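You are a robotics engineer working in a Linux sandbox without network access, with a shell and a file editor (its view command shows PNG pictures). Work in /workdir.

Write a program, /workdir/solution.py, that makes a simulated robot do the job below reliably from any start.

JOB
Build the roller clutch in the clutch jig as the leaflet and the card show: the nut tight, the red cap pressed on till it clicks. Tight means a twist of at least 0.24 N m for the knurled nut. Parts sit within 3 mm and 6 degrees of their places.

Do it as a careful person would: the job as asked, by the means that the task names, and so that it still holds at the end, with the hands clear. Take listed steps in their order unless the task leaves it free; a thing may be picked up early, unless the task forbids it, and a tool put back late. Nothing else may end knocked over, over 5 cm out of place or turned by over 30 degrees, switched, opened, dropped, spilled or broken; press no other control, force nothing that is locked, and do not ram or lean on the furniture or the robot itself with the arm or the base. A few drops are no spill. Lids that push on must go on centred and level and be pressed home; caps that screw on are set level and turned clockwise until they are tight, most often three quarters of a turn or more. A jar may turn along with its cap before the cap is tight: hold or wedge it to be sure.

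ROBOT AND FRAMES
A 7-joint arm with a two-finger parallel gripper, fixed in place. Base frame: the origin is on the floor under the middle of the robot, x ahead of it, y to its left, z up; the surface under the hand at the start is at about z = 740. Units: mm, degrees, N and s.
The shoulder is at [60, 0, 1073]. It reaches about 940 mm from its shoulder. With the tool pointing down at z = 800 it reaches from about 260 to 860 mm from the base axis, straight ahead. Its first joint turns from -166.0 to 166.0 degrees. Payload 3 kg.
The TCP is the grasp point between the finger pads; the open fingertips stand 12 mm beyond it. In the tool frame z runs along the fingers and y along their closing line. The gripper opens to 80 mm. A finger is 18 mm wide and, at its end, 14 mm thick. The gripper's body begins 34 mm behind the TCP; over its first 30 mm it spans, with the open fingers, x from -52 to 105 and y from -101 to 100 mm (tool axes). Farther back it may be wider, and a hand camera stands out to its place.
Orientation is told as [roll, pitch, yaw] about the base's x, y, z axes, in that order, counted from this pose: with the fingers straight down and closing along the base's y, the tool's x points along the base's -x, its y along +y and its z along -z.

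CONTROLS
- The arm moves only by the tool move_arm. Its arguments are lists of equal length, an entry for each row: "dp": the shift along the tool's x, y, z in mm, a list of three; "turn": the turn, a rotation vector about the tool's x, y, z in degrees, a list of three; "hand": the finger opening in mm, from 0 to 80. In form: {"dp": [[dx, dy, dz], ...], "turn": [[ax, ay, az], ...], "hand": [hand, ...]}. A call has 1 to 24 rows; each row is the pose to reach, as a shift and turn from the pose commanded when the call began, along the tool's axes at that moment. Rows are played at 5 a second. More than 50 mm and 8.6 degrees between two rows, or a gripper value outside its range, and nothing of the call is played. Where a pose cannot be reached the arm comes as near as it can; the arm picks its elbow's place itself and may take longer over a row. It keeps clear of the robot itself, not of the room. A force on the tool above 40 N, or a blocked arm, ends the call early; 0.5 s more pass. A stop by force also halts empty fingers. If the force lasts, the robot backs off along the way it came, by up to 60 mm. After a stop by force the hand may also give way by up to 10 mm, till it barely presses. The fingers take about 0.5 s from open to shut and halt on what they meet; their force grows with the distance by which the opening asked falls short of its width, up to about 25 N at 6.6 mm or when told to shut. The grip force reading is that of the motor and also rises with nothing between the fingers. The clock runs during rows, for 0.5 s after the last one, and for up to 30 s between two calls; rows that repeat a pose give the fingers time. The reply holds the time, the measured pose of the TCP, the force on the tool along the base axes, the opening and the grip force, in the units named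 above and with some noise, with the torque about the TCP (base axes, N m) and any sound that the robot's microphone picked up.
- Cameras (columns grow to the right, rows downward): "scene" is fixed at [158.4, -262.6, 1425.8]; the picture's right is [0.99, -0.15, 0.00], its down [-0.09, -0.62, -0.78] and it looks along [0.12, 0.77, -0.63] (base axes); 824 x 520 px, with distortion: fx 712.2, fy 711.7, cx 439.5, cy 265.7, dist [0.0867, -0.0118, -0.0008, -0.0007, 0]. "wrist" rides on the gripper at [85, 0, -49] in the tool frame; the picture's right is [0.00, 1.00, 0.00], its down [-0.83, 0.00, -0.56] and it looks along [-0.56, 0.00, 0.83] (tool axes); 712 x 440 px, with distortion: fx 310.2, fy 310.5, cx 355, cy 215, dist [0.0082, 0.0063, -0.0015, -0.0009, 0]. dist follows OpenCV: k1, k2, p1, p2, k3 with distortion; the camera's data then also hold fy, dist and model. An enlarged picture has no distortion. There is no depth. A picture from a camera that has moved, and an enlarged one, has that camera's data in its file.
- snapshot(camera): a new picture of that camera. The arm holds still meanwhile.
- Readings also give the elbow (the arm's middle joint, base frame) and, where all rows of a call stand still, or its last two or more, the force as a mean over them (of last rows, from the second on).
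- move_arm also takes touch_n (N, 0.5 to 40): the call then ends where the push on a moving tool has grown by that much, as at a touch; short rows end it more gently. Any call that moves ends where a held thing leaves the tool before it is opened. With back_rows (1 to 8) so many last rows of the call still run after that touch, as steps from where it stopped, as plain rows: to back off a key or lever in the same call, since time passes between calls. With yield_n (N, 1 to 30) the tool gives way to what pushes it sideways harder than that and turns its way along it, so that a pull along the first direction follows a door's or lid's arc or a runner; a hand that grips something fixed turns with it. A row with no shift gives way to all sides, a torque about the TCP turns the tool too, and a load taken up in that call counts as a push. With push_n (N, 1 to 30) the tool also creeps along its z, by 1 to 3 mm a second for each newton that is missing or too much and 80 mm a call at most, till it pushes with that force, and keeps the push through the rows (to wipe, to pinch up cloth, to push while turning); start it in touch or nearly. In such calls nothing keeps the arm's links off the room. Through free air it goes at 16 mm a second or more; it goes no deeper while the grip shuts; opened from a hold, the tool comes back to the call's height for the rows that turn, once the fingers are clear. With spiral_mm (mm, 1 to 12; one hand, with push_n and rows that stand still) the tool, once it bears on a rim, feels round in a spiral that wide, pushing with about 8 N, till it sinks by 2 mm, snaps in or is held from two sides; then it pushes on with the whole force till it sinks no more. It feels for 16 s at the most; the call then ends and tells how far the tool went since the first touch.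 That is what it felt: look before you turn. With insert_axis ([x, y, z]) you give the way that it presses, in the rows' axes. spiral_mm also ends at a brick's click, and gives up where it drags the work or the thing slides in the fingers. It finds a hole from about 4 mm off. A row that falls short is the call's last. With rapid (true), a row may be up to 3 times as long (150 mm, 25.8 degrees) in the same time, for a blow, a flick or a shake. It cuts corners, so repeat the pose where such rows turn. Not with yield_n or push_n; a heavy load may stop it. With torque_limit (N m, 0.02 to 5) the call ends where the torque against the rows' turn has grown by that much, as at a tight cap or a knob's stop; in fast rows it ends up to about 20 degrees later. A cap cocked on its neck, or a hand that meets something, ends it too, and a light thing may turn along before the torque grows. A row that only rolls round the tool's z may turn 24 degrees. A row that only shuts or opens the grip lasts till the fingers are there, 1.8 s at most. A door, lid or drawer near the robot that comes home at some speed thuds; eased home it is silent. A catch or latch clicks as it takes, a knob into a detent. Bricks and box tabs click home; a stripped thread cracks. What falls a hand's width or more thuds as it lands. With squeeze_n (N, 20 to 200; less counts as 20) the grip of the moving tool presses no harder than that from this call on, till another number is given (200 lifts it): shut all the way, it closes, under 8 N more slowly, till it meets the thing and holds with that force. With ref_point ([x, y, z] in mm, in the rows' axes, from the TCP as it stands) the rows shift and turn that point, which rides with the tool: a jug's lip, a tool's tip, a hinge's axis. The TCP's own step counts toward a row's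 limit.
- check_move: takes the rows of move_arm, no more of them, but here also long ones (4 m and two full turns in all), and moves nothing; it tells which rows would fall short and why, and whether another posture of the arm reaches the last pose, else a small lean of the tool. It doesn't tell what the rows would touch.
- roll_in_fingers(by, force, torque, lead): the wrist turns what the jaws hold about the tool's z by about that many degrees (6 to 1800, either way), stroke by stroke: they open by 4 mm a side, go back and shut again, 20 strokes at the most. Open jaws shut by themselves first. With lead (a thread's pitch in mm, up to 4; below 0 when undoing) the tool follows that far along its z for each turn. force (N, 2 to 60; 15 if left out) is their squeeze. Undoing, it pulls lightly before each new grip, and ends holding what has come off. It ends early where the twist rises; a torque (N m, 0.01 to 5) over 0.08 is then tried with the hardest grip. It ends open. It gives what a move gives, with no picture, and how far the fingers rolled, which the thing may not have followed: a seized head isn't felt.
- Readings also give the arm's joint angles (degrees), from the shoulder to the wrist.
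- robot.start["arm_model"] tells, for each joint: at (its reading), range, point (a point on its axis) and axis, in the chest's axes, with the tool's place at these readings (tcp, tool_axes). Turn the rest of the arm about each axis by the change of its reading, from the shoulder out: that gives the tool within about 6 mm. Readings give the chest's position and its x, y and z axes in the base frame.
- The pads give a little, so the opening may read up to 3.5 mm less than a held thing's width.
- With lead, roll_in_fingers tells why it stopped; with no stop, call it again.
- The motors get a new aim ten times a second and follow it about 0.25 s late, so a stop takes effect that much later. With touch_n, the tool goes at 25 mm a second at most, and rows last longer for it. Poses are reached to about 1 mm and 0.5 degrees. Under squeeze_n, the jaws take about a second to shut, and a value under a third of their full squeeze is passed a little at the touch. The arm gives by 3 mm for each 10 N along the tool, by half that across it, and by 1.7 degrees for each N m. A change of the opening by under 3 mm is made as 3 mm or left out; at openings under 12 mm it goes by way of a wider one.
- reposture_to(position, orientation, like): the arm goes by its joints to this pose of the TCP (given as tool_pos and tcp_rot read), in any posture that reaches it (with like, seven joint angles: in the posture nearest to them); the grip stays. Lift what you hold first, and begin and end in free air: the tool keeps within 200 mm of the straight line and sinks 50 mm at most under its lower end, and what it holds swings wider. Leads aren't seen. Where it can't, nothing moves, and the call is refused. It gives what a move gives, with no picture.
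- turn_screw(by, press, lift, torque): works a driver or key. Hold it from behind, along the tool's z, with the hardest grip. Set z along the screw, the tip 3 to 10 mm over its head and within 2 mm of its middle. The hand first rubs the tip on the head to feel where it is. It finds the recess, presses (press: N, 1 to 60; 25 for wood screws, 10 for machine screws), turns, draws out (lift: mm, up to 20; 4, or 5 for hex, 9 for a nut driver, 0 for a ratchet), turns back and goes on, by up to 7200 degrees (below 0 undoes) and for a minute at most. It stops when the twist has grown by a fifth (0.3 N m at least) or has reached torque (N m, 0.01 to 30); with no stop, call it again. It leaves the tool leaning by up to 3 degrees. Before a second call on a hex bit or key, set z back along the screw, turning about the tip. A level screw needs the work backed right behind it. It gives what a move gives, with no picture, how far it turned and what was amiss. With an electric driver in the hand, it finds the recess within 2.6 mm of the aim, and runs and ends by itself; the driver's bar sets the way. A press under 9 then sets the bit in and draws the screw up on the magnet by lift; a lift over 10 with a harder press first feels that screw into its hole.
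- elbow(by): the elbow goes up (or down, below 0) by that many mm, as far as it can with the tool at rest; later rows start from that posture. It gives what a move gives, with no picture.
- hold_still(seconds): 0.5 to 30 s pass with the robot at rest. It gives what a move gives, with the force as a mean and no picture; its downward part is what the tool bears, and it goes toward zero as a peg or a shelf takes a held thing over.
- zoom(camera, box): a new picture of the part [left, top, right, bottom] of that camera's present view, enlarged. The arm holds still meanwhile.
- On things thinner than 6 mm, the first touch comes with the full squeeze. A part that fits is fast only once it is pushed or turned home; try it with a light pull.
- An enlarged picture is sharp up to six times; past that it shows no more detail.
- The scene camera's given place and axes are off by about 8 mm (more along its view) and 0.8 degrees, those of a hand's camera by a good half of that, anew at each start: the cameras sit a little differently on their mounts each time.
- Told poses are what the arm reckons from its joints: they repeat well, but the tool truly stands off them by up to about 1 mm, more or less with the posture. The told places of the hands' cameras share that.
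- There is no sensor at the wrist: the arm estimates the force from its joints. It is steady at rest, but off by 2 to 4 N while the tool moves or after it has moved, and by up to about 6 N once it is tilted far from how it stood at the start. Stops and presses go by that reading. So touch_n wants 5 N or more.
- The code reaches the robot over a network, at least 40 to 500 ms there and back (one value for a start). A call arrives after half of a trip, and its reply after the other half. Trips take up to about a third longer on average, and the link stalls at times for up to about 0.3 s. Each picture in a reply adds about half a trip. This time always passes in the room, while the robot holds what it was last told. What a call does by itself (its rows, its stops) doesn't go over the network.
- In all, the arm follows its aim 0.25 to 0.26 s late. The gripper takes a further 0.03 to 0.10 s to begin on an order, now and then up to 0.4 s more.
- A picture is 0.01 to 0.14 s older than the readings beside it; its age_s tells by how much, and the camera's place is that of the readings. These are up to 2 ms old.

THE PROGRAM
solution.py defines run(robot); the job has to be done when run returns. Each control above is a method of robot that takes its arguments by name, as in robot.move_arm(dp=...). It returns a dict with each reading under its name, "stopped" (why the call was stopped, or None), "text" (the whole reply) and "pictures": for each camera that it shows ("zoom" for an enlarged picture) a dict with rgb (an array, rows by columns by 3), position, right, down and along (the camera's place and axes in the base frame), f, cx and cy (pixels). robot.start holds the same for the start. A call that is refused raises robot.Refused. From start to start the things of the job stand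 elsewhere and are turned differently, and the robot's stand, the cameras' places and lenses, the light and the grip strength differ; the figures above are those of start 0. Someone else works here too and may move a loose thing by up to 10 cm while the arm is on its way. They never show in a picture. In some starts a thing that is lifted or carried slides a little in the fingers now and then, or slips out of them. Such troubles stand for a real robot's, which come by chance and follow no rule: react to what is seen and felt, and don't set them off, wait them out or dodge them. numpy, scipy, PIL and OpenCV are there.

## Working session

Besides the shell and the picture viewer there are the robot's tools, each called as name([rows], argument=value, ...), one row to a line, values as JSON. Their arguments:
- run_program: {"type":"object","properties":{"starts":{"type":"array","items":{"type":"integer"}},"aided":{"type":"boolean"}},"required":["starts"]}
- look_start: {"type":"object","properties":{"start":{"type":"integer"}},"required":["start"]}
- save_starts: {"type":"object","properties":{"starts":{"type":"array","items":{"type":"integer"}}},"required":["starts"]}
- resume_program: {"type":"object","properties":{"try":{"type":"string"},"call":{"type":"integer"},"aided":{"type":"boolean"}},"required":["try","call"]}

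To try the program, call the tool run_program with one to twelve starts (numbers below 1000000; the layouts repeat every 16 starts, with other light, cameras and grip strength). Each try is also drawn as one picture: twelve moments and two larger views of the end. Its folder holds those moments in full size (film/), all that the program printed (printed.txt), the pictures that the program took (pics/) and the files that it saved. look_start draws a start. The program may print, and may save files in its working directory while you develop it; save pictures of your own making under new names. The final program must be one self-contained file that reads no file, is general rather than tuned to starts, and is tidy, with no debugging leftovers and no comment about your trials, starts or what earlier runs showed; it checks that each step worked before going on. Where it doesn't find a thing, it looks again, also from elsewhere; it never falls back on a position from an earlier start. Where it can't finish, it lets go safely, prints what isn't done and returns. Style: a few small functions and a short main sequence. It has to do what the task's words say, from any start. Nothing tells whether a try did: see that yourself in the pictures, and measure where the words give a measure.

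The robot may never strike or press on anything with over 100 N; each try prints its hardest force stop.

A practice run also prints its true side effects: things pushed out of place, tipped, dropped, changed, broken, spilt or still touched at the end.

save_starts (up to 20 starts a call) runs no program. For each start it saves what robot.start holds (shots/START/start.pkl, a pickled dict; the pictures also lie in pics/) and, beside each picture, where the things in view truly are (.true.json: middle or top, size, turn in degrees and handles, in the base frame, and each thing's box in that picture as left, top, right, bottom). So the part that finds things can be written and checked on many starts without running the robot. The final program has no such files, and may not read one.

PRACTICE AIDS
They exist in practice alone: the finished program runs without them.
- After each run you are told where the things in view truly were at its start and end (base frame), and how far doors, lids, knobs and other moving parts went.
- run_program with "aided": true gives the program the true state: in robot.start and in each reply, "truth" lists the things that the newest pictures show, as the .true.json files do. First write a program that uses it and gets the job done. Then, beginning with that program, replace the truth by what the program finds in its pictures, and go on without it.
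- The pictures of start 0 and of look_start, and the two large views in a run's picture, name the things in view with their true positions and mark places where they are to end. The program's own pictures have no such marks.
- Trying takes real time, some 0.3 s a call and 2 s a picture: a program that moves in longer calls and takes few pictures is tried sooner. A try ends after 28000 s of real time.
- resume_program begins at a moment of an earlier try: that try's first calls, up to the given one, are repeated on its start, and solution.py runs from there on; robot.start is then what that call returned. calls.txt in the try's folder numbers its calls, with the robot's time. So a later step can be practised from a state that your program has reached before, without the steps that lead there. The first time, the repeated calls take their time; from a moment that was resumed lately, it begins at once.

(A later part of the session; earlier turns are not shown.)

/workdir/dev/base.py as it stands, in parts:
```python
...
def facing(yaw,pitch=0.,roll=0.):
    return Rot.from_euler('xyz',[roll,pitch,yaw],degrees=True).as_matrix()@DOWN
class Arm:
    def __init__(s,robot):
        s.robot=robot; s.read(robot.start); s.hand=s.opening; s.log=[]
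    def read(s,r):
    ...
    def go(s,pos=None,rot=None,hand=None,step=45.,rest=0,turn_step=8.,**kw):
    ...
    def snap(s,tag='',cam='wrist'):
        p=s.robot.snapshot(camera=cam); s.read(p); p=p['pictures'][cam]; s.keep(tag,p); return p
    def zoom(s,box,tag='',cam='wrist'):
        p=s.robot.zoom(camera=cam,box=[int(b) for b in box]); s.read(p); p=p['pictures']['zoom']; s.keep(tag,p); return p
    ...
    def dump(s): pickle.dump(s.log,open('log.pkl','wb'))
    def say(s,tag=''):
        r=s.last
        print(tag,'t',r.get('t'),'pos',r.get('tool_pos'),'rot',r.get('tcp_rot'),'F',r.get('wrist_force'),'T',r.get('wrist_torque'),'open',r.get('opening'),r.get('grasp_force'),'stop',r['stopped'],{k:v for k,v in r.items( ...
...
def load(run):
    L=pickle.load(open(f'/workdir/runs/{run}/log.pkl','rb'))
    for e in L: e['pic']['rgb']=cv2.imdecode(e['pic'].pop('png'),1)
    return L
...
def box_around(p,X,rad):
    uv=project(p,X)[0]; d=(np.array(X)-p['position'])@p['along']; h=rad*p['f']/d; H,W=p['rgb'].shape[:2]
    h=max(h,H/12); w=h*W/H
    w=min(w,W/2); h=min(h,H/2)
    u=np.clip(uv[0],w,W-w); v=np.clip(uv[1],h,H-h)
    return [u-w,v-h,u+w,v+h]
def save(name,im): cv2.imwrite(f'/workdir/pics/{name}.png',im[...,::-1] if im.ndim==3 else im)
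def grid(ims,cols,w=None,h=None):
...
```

View /workdir/pics/o.png

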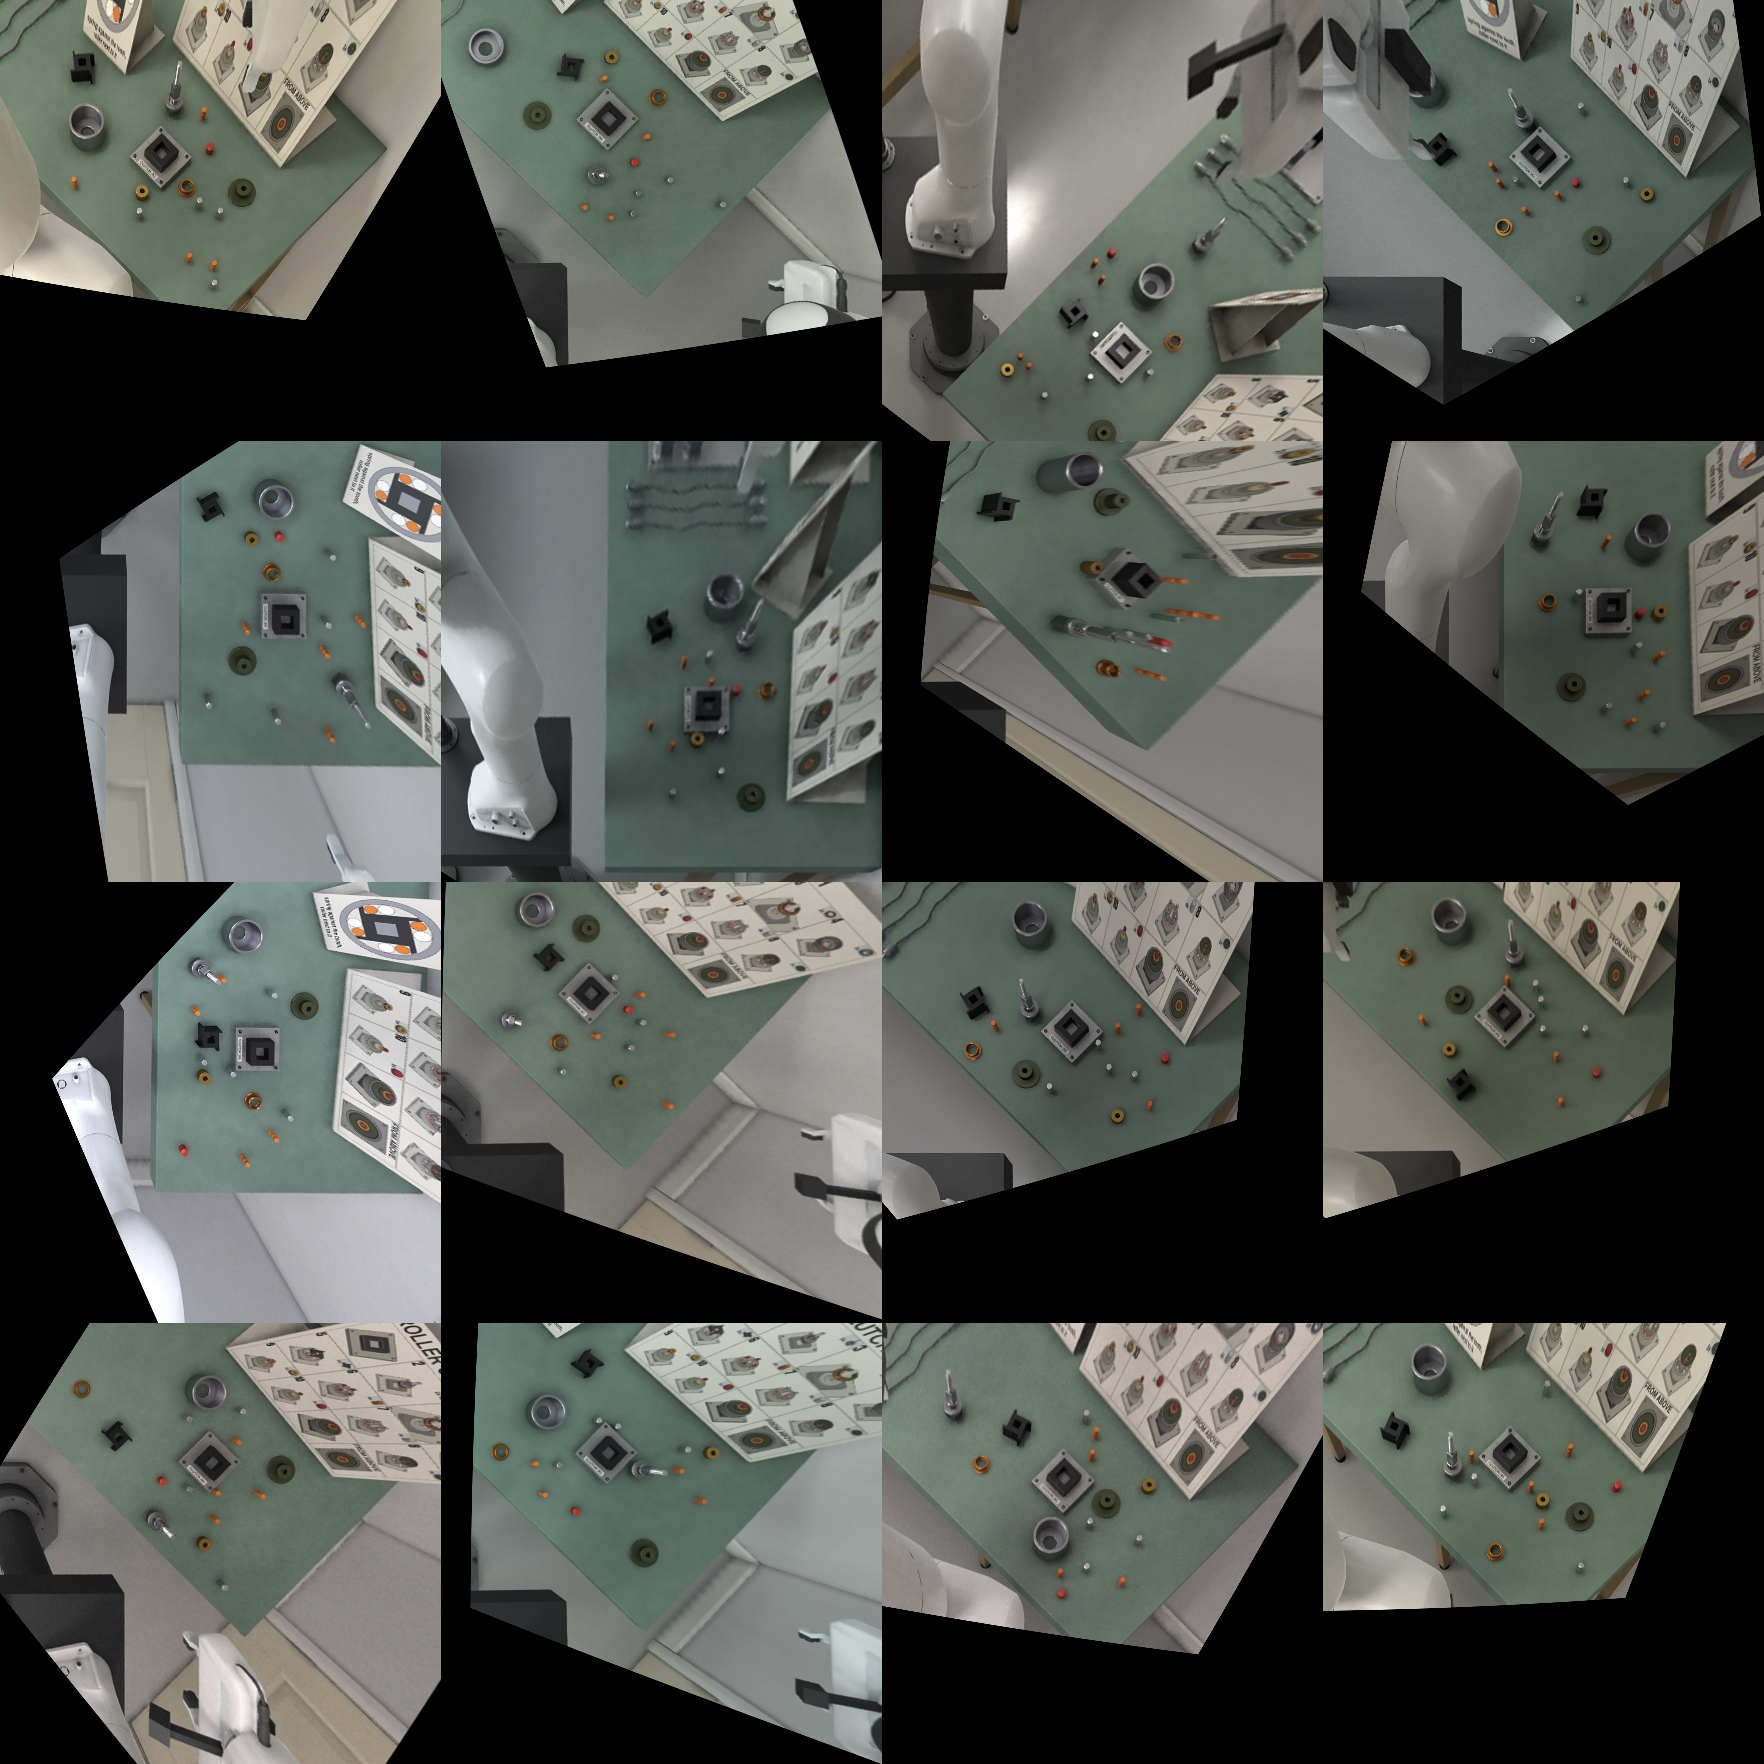

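```bash
cd /workdir; cat >> dev/base.py <<'E'
JIG={0:(252,507),1:(265,605),2:(447,-330),3:(392,507),4:(560,112),5:(515,230),6:(470,560),7:(562,125),8:(492,130),9:(220,625),10:(327,527),11:(305,565),12:(372,555),13:(262,575),14:(302,507),15:(317,562)}
NAMES=['shaft','bush','drum','star','spring','roller','cover','nut','cap']
def truth0(i):
    t=json.load(open(f'/workdir/shots/{i}/pics/000_scene.true.json'))
    return [x for x in t['things'] if x['name'].split()[-1] in NAMES]
def which(robot):
    P=np.array([x['centre'] for x in robot.start['truth'] if x['name']=='clutch drum'])[0]
    for i in range(16):
        if any(x['name']=='clutch drum' and np.abs(np.array(x['centre'])-P).max()<3 for x in truth0(i)): return i
E
python3 - <<'E'
import sys; sys.path.insert(0,'/workdir/dev')
from base import *
for i in range(16):
    T=truth0(i); P=np.array([x['centre'][:2] for x in T]); r=np.array([x['size'][0]/2 for x in T])
    d=np.linalg.norm(P-[60,0],axis=1); J=np.array(JIG[i])
    D=np.linalg.norm(P[:,None]-P[None],axis=2)-r[:,None]-r[None]+np.eye(len(P))*1e3
    a,b=np.unravel_index(D.argmin(),D.shape); dj=np.linalg.norm(P-J,axis=1)
    print(i,'jig r',round(np.linalg.norm(J-[60,0])),'parts r',d.min().round(),d.max().round(),T[d.argmax()]['name'],'| gap',D.min().round(),T[a]['name'],T[b]['name'],'| dj',dj.min().round(),dj.max().round())
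E
cat > solution.py <<'E'
import sys; sys.path.insert(0,'/workdir/dev')
from base import *
def run(robot):
    a=Arm(robot); i=which(robot); J=np.array(JIG[i],float)
    az=np.degrees(np.arctan2(J[1],J[0]-60)); u=np.array([np.cos(np.radians(az)),np.sin(np.radians(az))])
    p=robot.start['pictures']['wrist']; mount=a.rot.T@(p['position']-a.pos)
    def cam_at(xy,z,yaw,pitch):
        R=facing(yaw,pitch); a.go(np.array([*xy,z])-R@mount,R,rest=1); a.say('view')
    a.go([*a.pos[:2],1100])
    cam_at(J-u*120,1190,az,24); p=a.snap('over')
    for b in ([0,0,356,220],[356,0,712,220],[0,150,356,370],[356,150,712,370]): a.zoom(b,'overz')
    a.dump()
E
```

```text
0 jig r 542 parts r 380.0 732.0 cam star | gap 25.0 bronze bush steel roller | dj 87.0 344.0
1 jig r 639 parts r 396.0 770.0 knurled nut | gap 35.0 rubber spring knurled nut | dj 80.0 366.0
2 jig r 509 parts r 338.0 635.0 clutch cover | gap 21.0 rubber spring rubber spring | dj 79.0 325.0
3 jig r 606 parts r 425.0 780.0 steel roller | gap 29.0 steel roller rubber spring | dj 69.0 369.0
4 jig r 512 parts r 316.0 691.0 rubber spring | gap 45.0 knurled nut thread cap | dj 96.0 341.0
5 jig r 510 parts r 355.0 682.0 clutch drum | gap 34.0 steel roller knurled nut | dj 56.0 259.0
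6 jig r 694 parts r 481.0 835.0 clutch drum | gap 29.0 rubber spring steel roller | dj 84.0 389.0
7 jig r 517 parts r 381.0 652.0 clutch drum | gap 21.0 knurled nut thread cap | dj 69.0 306.0
8 jig r 451 parts r 295.0 613.0 clutch cover | gap 21.0 cam star steel roller | dj 85.0 322.0
9 jig r 645 parts r 438.0 830.0 clutch drum | gap 25.0 steel roller thread cap | dj 78.0 353.0
10 jig r 591 parts r 433.0 789.0 clutch drum | gap 34.0 steel roller clutch cover | dj 90.0 284.0
11 jig r 616 parts r 400.0 788.0 clutch drum | gap 28.0 steel roller steel roller | dj 71.0 293.0
12 jig r 637 parts r 420.0 784.0 clutch drum | gap 28.0 clutch drum steel roller | dj 80.0 361.0
13 jig r 609 parts r 448.0 824.0 cam star | gap 35.0 steel roller steel roller | dj 81.0 271.0
14 jig r 562 parts r 314.0 697.0 steel roller | gap 28.0 steel roller clutch cover | dj 77.0 311.0
15 jig r 618 parts r 384.0 790.0 steel roller | gap 20.0 rubber spring knurled nut | dj 94.0 327.0
```

run_program(starts=[6,2,13], aided=true)

```text
start 6: the program ran to its end; ended at 8 s after 7 calls; force stops 0; side effects: none; picture: runs/005_start6/film.png
truly, at the start (base frame, mm): clutch shaft middle [296.0, 435.0, 780.0], turned 129.0 degrees; bronze bush middle [420.0, 319.0, 744.0], turned -119.0 degrees; clutch drum middle [279.0, 806.0, 755.0], turned -72.0 degrees; cam star middle [119.0, 727.0, 750.0], turned 169.0 degrees; rubber spring middle [583.0, 466.0, 750.0], turned -43.0 degrees; steel roller middle [422.0, 420.0, 750.0], turned -68.0 degrees; rubber spring middle [505.0, 313.0, 750.0], turned -127.0 degrees; steel roller middle [622.0, 606.0, 750.0], turned -47.0 degrees; rubber spring middle [553.0, 547.0, 750.0], turned 104.0 degrees; steel roller middle [470.0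, 413.0, 750.0], turned 141.0 degrees; rubber spring middle [632.0, 459.0, 750.0], turned -4.0 degrees; steel roller middle [543.0, 453.0, 750.0], turned -71.0 degrees; clutch cover middle [419.0, 742.0, 746.0], turned 126.0 degrees; knurled nut middle [367.0, 578.0, 745.0], turned -171.0 degrees; thread cap middle [540.0, 391.0, 747.0], turned -76.0 degrees
truly, at the end (base frame, mm): clutch shaft middle [296.0, 435.0, 780.0], turned 129.0 degrees; bronze bush middle [420.0, 319.0, 744.0], turned -119.0 degrees; clutch drum middle [279.0, 806.0, 755.0], turned -72.0 degrees; cam star middle [119.0, 727.0, 750.0], turned 169.0 degrees; rubber spring middle [583.0, 466.0, 750.0], turned -43.0 degrees; steel roller middle [422.0, 420.0, 750.0], turned -68.0 degrees; rubber spring middle [505.0, 313.0, 750.0], turned -127.0 degrees; steel roller middle [622.0, 606.0, 750.0], turned -47.0 degrees; rubber spring middle [553.0, 547.0, 750.0], turned 104.0 degrees; steel roller middle [470.0, 413.0, 750.0], turned 141.0 degrees; rubber spring middle [632.0, 459.0, 750.0], turned -4.0 degrees; steel roller middle [543.0, 453.0, 750.0], turned -71.0 degrees; clutch cover middle [419.0, 742.0, 746.0], turned 126.0 degrees; knurled nut middle [367.0, 578.0, 745.0], turned -171.0 degrees; thread cap middle [540.0, 391.0, 747.0], turned -76.0 degrees; clutch leaflet middle [663.0, 769.0, 873.0], turned -45.0 degrees
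view t 3.9 pos [434.2, 509.9, 1107.5] rot [0.4, 24.1, 53.9] F [0.6, 0.6, 3.0] T [-0.03, -0.1, -0.08] open 79.9 0.0 stop None {}

start 2: the program ran to its end; ended at 4 s after 7 calls; force stops 0; side effects: none; picture: runs/005_start2/film.png
truly, at the start (base frame, mm): clutch shaft middle [644.0, -71.0, 780.0], turned 18.0 degrees; bronze bush middle [579.0, -310.0, 744.0], turned 37.0 degrees; clutch drum middle [519.0, -174.0, 755.0], turned 79.0 degrees; cam star middle [327.0, -238.0, 750.0], turned -141.0 degrees; rubber spring middle [378.0, -115.0, 750.0], turned 49.0 degrees; steel roller middle [363.0, -399.0, 750.0], turned -160.0 degrees; rubber spring middle [396.0, -156.0, 750.0], turned -32.0 degrees; steel roller middle [376.0, -296.0, 750.0], turned 97.0 degrees; rubber spring middle [213.0, -369.0, 750.0], turned 37.0 degrees; steel roller middle [510.0, -389.0, 750.0], turned 15.0 degrees; rubber spring middle [192.0, -344.0, 750.0], turned 19.0 degrees; steel roller middle [251.0, -443.0, 750.0], turned 50.0 degrees; clutch cover middle [399.0, -537.0, 746.0], turned 141.0 degrees; knurled nut middle [160.0, -377.0, 745.0], turned 130.0 degrees; thread cap middle [423.0, -87.0, 747.0], turned -63.0 degrees; clutch card middle [754.0, -274.0, 829.0], turned -167.0 degrees
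truly, at the end (base frame, mm): clutch shaft middle [644.0, -71.0, 780.0], turned 18.0 degrees; bronze bush middle [579.0, -310.0, 744.0], turned 37.0 degrees; clutch drum middle [519.0, -174.0, 755.0], turned 79.0 degrees; cam star middle [327.0, -238.0, 750.0], turned -141.0 degrees; rubber spring middle [378.0, -115.0, 750.0], turned 49.0 degrees; steel roller middle [363.0, -399.0, 750.0], turned -160.0 degrees; rubber spring middle [396.0, -156.0, 750.0], turned -32.0 degrees; steel roller middle [376.0, -296.0, 750.0], turned 97.0 degrees; rubber spring middle [213.0, -369.0, 750.0], turned 37.0 degrees; steel roller middle [510.0, -389.0, 750.0], turned 15.0 degrees; rubber spring middle [192.0, -344.0, 750.0], turned 19.0 degrees; steel roller middle [251.0, -443.0, 750.0], turned 50.0 degrees; clutch cover middle [399.0, -537.0, 746.0], turned 141.0 degrees; knurled nut middle [160.0, -377.0, 745.0], turned 130.0 degrees; thread cap middle [423.0, -87.0, 747.0], turned -63.0 degrees
view t 2.8 pos [401.4, -289.5, 1108.9] rot [0.0, 24.1, -40.3] F [-3.0, 0.3, -0.1] T [-0.01, -0.28, -0.03] open 79.9 0.1 stop None {}

start 13: the program ran to its end; ended at 6 s after 7 calls; force stops 0; side effects: none; picture: runs/005_start13/film.png
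truly, at the start (base frame, mm): clutch shaft middle [345.0, 543.0, 780.0], turned -56.0 degrees; bronze bush middle [6.0, 590.0, 744.0], turned 52.0 degrees; clutch drum middle [115.0, 688.0, 755.0], turned -91.0 degrees; cam star middle [225.0, 807.0, 750.0], turned -37.0 degrees; rubber spring middle [107.0, 485.0, 750.0], turned -123.0 degrees; steel roller middle [462.0, 591.0, 750.0], turned -96.0 degrees; rubber spring middle [86.0, 561.0, 750.0], turned -19.0 degrees; steel roller middle [143.0, 557.0, 750.0], turned -178.0 degrees; rubber spring middle [445.0, 538.0, 750.0], turned 60.0 degrees; steel roller middle [291.0, 651.0, 750.0], turned -72.0 degrees; rubber spring middle [498.0, 463.0, 750.0], turned 89.0 degrees; steel roller middle [244.0, 666.0, 750.0], turned 156.0 degrees; clutch cover middle [361.0, 332.0, 746.0], turned 12.0 degrees; knurled nut middle [533.0, 581.0, 745.0], turned 60.0 degrees; thread cap middle [189.0, 441.0, 747.0], turned 48.0 degrees
truly, at the end (base frame, mm): clutch shaft middle [345.0, 543.0, 780.0], turned -56.0 degrees; bronze bush middle [6.0, 590.0, 744.0], turned 52.0 degrees; clutch drum middle [115.0, 688.0, 755.0], turned -91.0 degrees; cam star middle [225.0, 807.0, 750.0], turned -37.0 degrees; rubber spring middle [107.0, 485.0, 750.0], turned -123.0 degrees; steel roller middle [462.0, 591.0, 750.0], turned -96.0 degrees; rubber spring middle [86.0, 561.0, 750.0], turned -19.0 degrees; steel roller middle [143.0, 557.0, 750.0], turned -178.0 degrees; rubber spring middle [445.0, 538.0, 750.0], turned 60.0 degrees; steel roller middle [291.0, 651.0, 750.0], turned -72.0 degrees; rubber spring middle [498.0, 463.0, 750.0], turned 89.0 degrees; steel roller middle [244.0, 666.0, 750.0], turned 156.0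 degrees; clutch cover middle [361.0, 332.0, 746.0], turned 12.0 degrees; knurled nut middle [533.0, 581.0, 745.0], turned 60.0 degrees; thread cap middle [189.0, 441.0, 747.0], turned 48.0 degrees
view t 4.2 pos [241.2, 516.8, 1109.6] rot [0.1, 24.0, 70.8] F [0.2, -0.4, 0.7] T [-0.09, 0.05, -0.03] open 80.0 0.1 stop None {}
```

```bash
cd /workdir; python3 - <<'E'
import sys; sys.path.insert(0,'/workdir/dev')
from base import *
ims=[]
for s in (6,2,13):
    L=load(f'005_start{s}'); ims+= [L[0]['pic']['rgb'],L[4]['pic']['rgb']]
save('o',grid(ims,2))
E
```

```text
(no output)
```

View /workdir/pics/o.png

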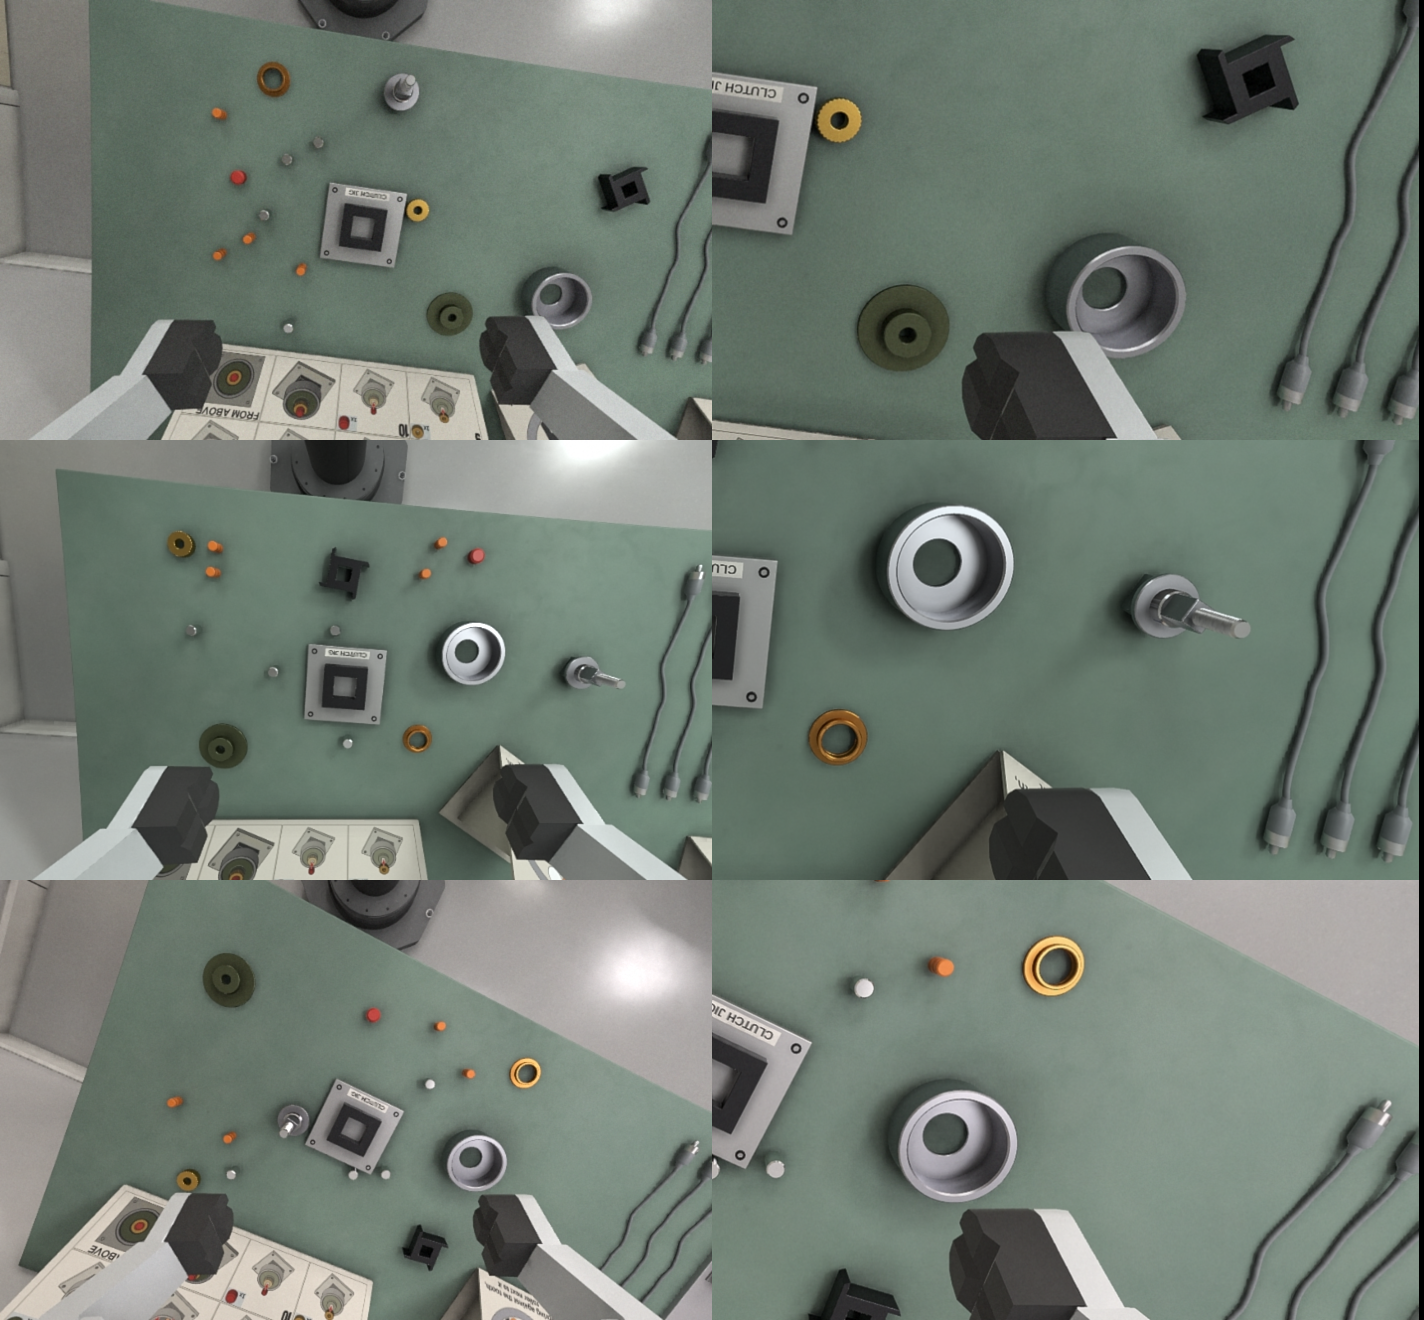

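```bash
cd /workdir; cat > solution.py <<'E'
import sys; sys.path.insert(0,'/workdir/dev')
from base import *
def run(robot):
    a=Arm(robot); i=which(robot); J=np.array(JIG[i],float); T=truth0(i)
    azf=lambda J: np.degrees(np.arctan2(J[1],J[0]-60))
    az=azf(J)
    def view(X,d,yaw,pitch,rad,tag):
        R=facing(yaw,pitch); a.go(np.array(X)-R[:,2]*d,R,rest=1); a.go(np.array(X)-R[:,2]*d,R,rest=1)
        p=a.snap(tag+'_full'); a.zoom(box_around(p,X,rad),tag)
    a.go([*J,950],facing(az))
    X=[*J,755]
    for d,yaw,pitch in ((110,-90,0),(110,-45,0),(110,0,0),(110,45,0),(110,90,0),(110,135,0),(110,180,0),(200,90,0),(200,0,0),(130,0,25),(130,0,-20)):
        view(X,d,az+yaw,pitch,80,'jig')
    a.go([*J,900],facing(az))
    for h in (80,60,40,20,0):
        a.go(hand=h,rest=4); a.zoom([178,220,534,440],'fingers'); a.say('fingers')
    a.go(hand=80,rest=2)
    seen=set()
    for t in T:
        n=t['name'].split()[-1]
        if n in seen: continue
        seen.add(n); X=np.array(t['centre']); az=azf(X)
        a.go([*a.pos[:2],900]); a.go([*X[:2],900],facing(az))
        for yaw,pitch in ((0,0),(70,0),(0,25),(0,-25)):
            view(X,100,az+yaw,pitch,max(t['size'])*.7,n)
    a.dump()
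E
```

```text
(no output)
```

run_program(starts=[8], aided=true)

```text
start 8: the program crashed; ended at 0 s after 1 calls; force stops 0; side effects: none; picture: runs/006_start8/film.png
truly, at the start (base frame, mm): clutch shaft middle [349.0, 335.0, 780.0], turned -51.0 degrees; bronze bush middle [500.0, -16.0, 744.0], turned -56.0 degrees; clutch drum middle [454.0, 420.0, 755.0], turned 76.0 degrees; cam star middle [376.0, 156.0, 750.0], turned 3.0 degrees; rubber spring middle [407.0, 305.0, 750.0], turned 107.0 degrees; steel roller middle [535.0, 269.0, 750.0], turned -126.0 degrees; rubber spring middle [546.0, -98.0, 750.0], turned -117.0 degrees; steel roller middle [579.0, -43.0, 750.0], turned -180.0 degrees; rubber spring middle [342.0, 222.0, 750.0], turned 109.0 degrees; steel roller middle [361.0, 98.0, 750.0], turned 86.0 degrees; rubber spring middle [474.0, -161.0, 750.0], turned -63.0 degrees; steel roller middle [434.0, 68.0, 750.0], turned -45.0 degrees; clutch cover middle [628.0, 231.0, 746.0], turned -146.0 degrees; knurled nut middle [369.0, 50.0, 745.0], turned -90.0 degrees; thread cap middle [319.0, -141.0, 747.0], turned -1.0 degrees; clutch leaflet middle [815.0, 115.0, 873.0], turned -94.0 degrees
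truly, at the end (base frame, mm): clutch shaft middle [349.0, 335.0, 780.0], turned -51.0 degrees; bronze bush middle [500.0, -16.0, 744.0], turned -56.0 degrees; clutch drum middle [454.0, 420.0, 755.0], turned 76.0 degrees; cam star middle [376.0, 156.0, 750.0], turned 3.0 degrees; rubber spring middle [407.0, 305.0, 750.0], turned 107.0 degrees; steel roller middle [535.0, 269.0, 750.0], turned -126.0 degrees; rubber spring middle [546.0, -98.0, 750.0], turned -117.0 degrees; steel roller middle [579.0, -43.0, 750.0], turned -180.0 degrees; rubber spring middle [342.0, 222.0, 750.0], turned 109.0 degrees; steel roller middle [361.0, 98.0, 750.0], turned 86.0 degrees; rubber spring middle [474.0, -161.0, 750.0], turned -63.0 degrees; steel roller middle [434.0, 68.0, 750.0], turned -45.0 degrees; clutch cover middle [628.0, 231.0, 746.0], turned -146.0 degrees; knurled nut middle [369.0, 50.0, 745.0], turned -90.0 degrees; thread cap middle [319.0, -141.0, 747.0], turned -1.0 degrees; clutch leaflet middle [815.0, 115.0, 873.0], turned -94.0 degrees
Traceback (most recent call last):
  File "solution.py", line 10, in run
    a.go([*J,950],facing(az))
    ~~~~^^^^^^^^^^^^^^^^^^^^^
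  File "/workdir/dev/base.py", line 22, in go
    r=s.read(s.robot.move_arm(dp=[(d*f).tolist() for f in fr],turn=[(w*f).tolist() for f in fr],hand=[float(s.hand)]*len(fr),**kw))
             ~~~~~~~~~~~~~~~~^^^^^^^^^^^^^^^^^^^^^^^^^^^^^^^^^^^^^^^^^^^^^^^^^^^^^^^^^^^^^^^^^^^^^^^^^^^^^^^^^^^^^^^^^^^^^^^^^^^^^
Refused: 80.1 is not a number from 0 to 80
```

```bash
cd /workdir; sed -i 's/s.hand=s.opening; s.log/s.hand=min(80.,s.opening); s.log/' dev/base.py
```

```text
(no output)
```

run_program(starts=[8], aided=true)

```text
start 8: the program ran to its end; ended at 199 s after 219 calls; force stops 0; side effects: none; picture: runs/007_start8/film.png
truly, at the start (base frame, mm): clutch shaft middle [349.0, 335.0, 780.0], turned -51.0 degrees; bronze bush middle [500.0, -16.0, 744.0], turned -56.0 degrees; clutch drum middle [454.0, 420.0, 755.0], turned 76.0 degrees; cam star middle [376.0, 156.0, 750.0], turned 3.0 degrees; rubber spring middle [407.0, 305.0, 750.0], turned 107.0 degrees; steel roller middle [535.0, 269.0, 750.0], turned -126.0 degrees; rubber spring middle [546.0, -98.0, 750.0], turned -117.0 degrees; steel roller middle [579.0, -43.0, 750.0], turned -180.0 degrees; rubber spring middle [342.0, 222.0, 750.0], turned 109.0 degrees; steel roller middle [361.0, 98.0, 750.0], turned 86.0 degrees; rubber spring middle [474.0, -161.0, 750.0], turned -63.0 degrees; steel roller middle [434.0, 68.0, 750.0], turned -45.0 degrees; clutch cover middle [628.0, 231.0, 746.0], turned -146.0 degrees; knurled nut middle [369.0, 50.0, 745.0], turned -90.0 degrees; thread cap middle [319.0, -141.0, 747.0], turned -1.0 degrees; clutch leaflet middle [815.0, 115.0, 873.0], turned -94.0 degrees
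truly, at the end (base frame, mm): clutch shaft middle [372.0, 256.0, 780.0], turned -48.0 degrees; bronze bush middle [500.0, -16.0, 744.0], turned -56.0 degrees; clutch drum middle [454.0, 420.0, 755.0], turned 76.0 degrees; cam star middle [376.0, 156.0, 750.0], turned 3.0 degrees; rubber spring middle [407.0, 305.0, 750.0], turned 107.0 degrees; steel roller middle [535.0, 269.0, 750.0], turned -126.0 degrees; rubber spring middle [546.0, -98.0, 750.0], turned -117.0 degrees; steel roller middle [579.0, -43.0, 750.0], turned -180.0 degrees; rubber spring middle [342.0, 222.0, 750.0], turned 109.0 degrees; steel roller middle [361.0, 98.0, 750.0], turned 86.0 degrees; rubber spring middle [474.0, -161.0, 750.0], turned -63.0 degrees; steel roller middle [434.0, 68.0, 750.0], turned -45.0 degrees; clutch cover middle [628.0, 231.0, 746.0], turned -146.0 degrees; knurled nut middle [369.0, 50.0, 745.0], turned -90.0 degrees; thread cap middle [319.0, -141.0, 747.0], turned -1.0 degrees
fingers t None pos None rot None F None T None open None None stop None {'2.01 times; it has an f, cx and cy of its own': ''}
fingers t None pos None rot None F None T None open None None stop None {'2.01 times; it has an f, cx and cy of its own': ''}
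fingers t None pos None rot None F None T None open None None stop None {'2.01 times; it has an f, cx and cy of its own': ''}
fingers t None pos None rot None F None T None open None None stop None {'2.01 times; it has an f, cx and cy of its own': ''}
fingers t None pos None rot None F None T None open None None stop None {'2.01 times; it has an f, cx and cy of its own': ''}
```

```bash
cd /workdir; python3 - <<'E'
import sys; sys.path.insert(0,'/workdir/dev')
from base import *
L=load('007_start8')
save('o',grid([e['pic']['rgb'] for e in L if e['tag'] in('jig','fingers')],4,480,297))
save('o2',grid([e['pic']['rgb'][:,106:606] for e in L if e['tag'] in NAMES],6,320,282))
E
```

```text
(no output)
```

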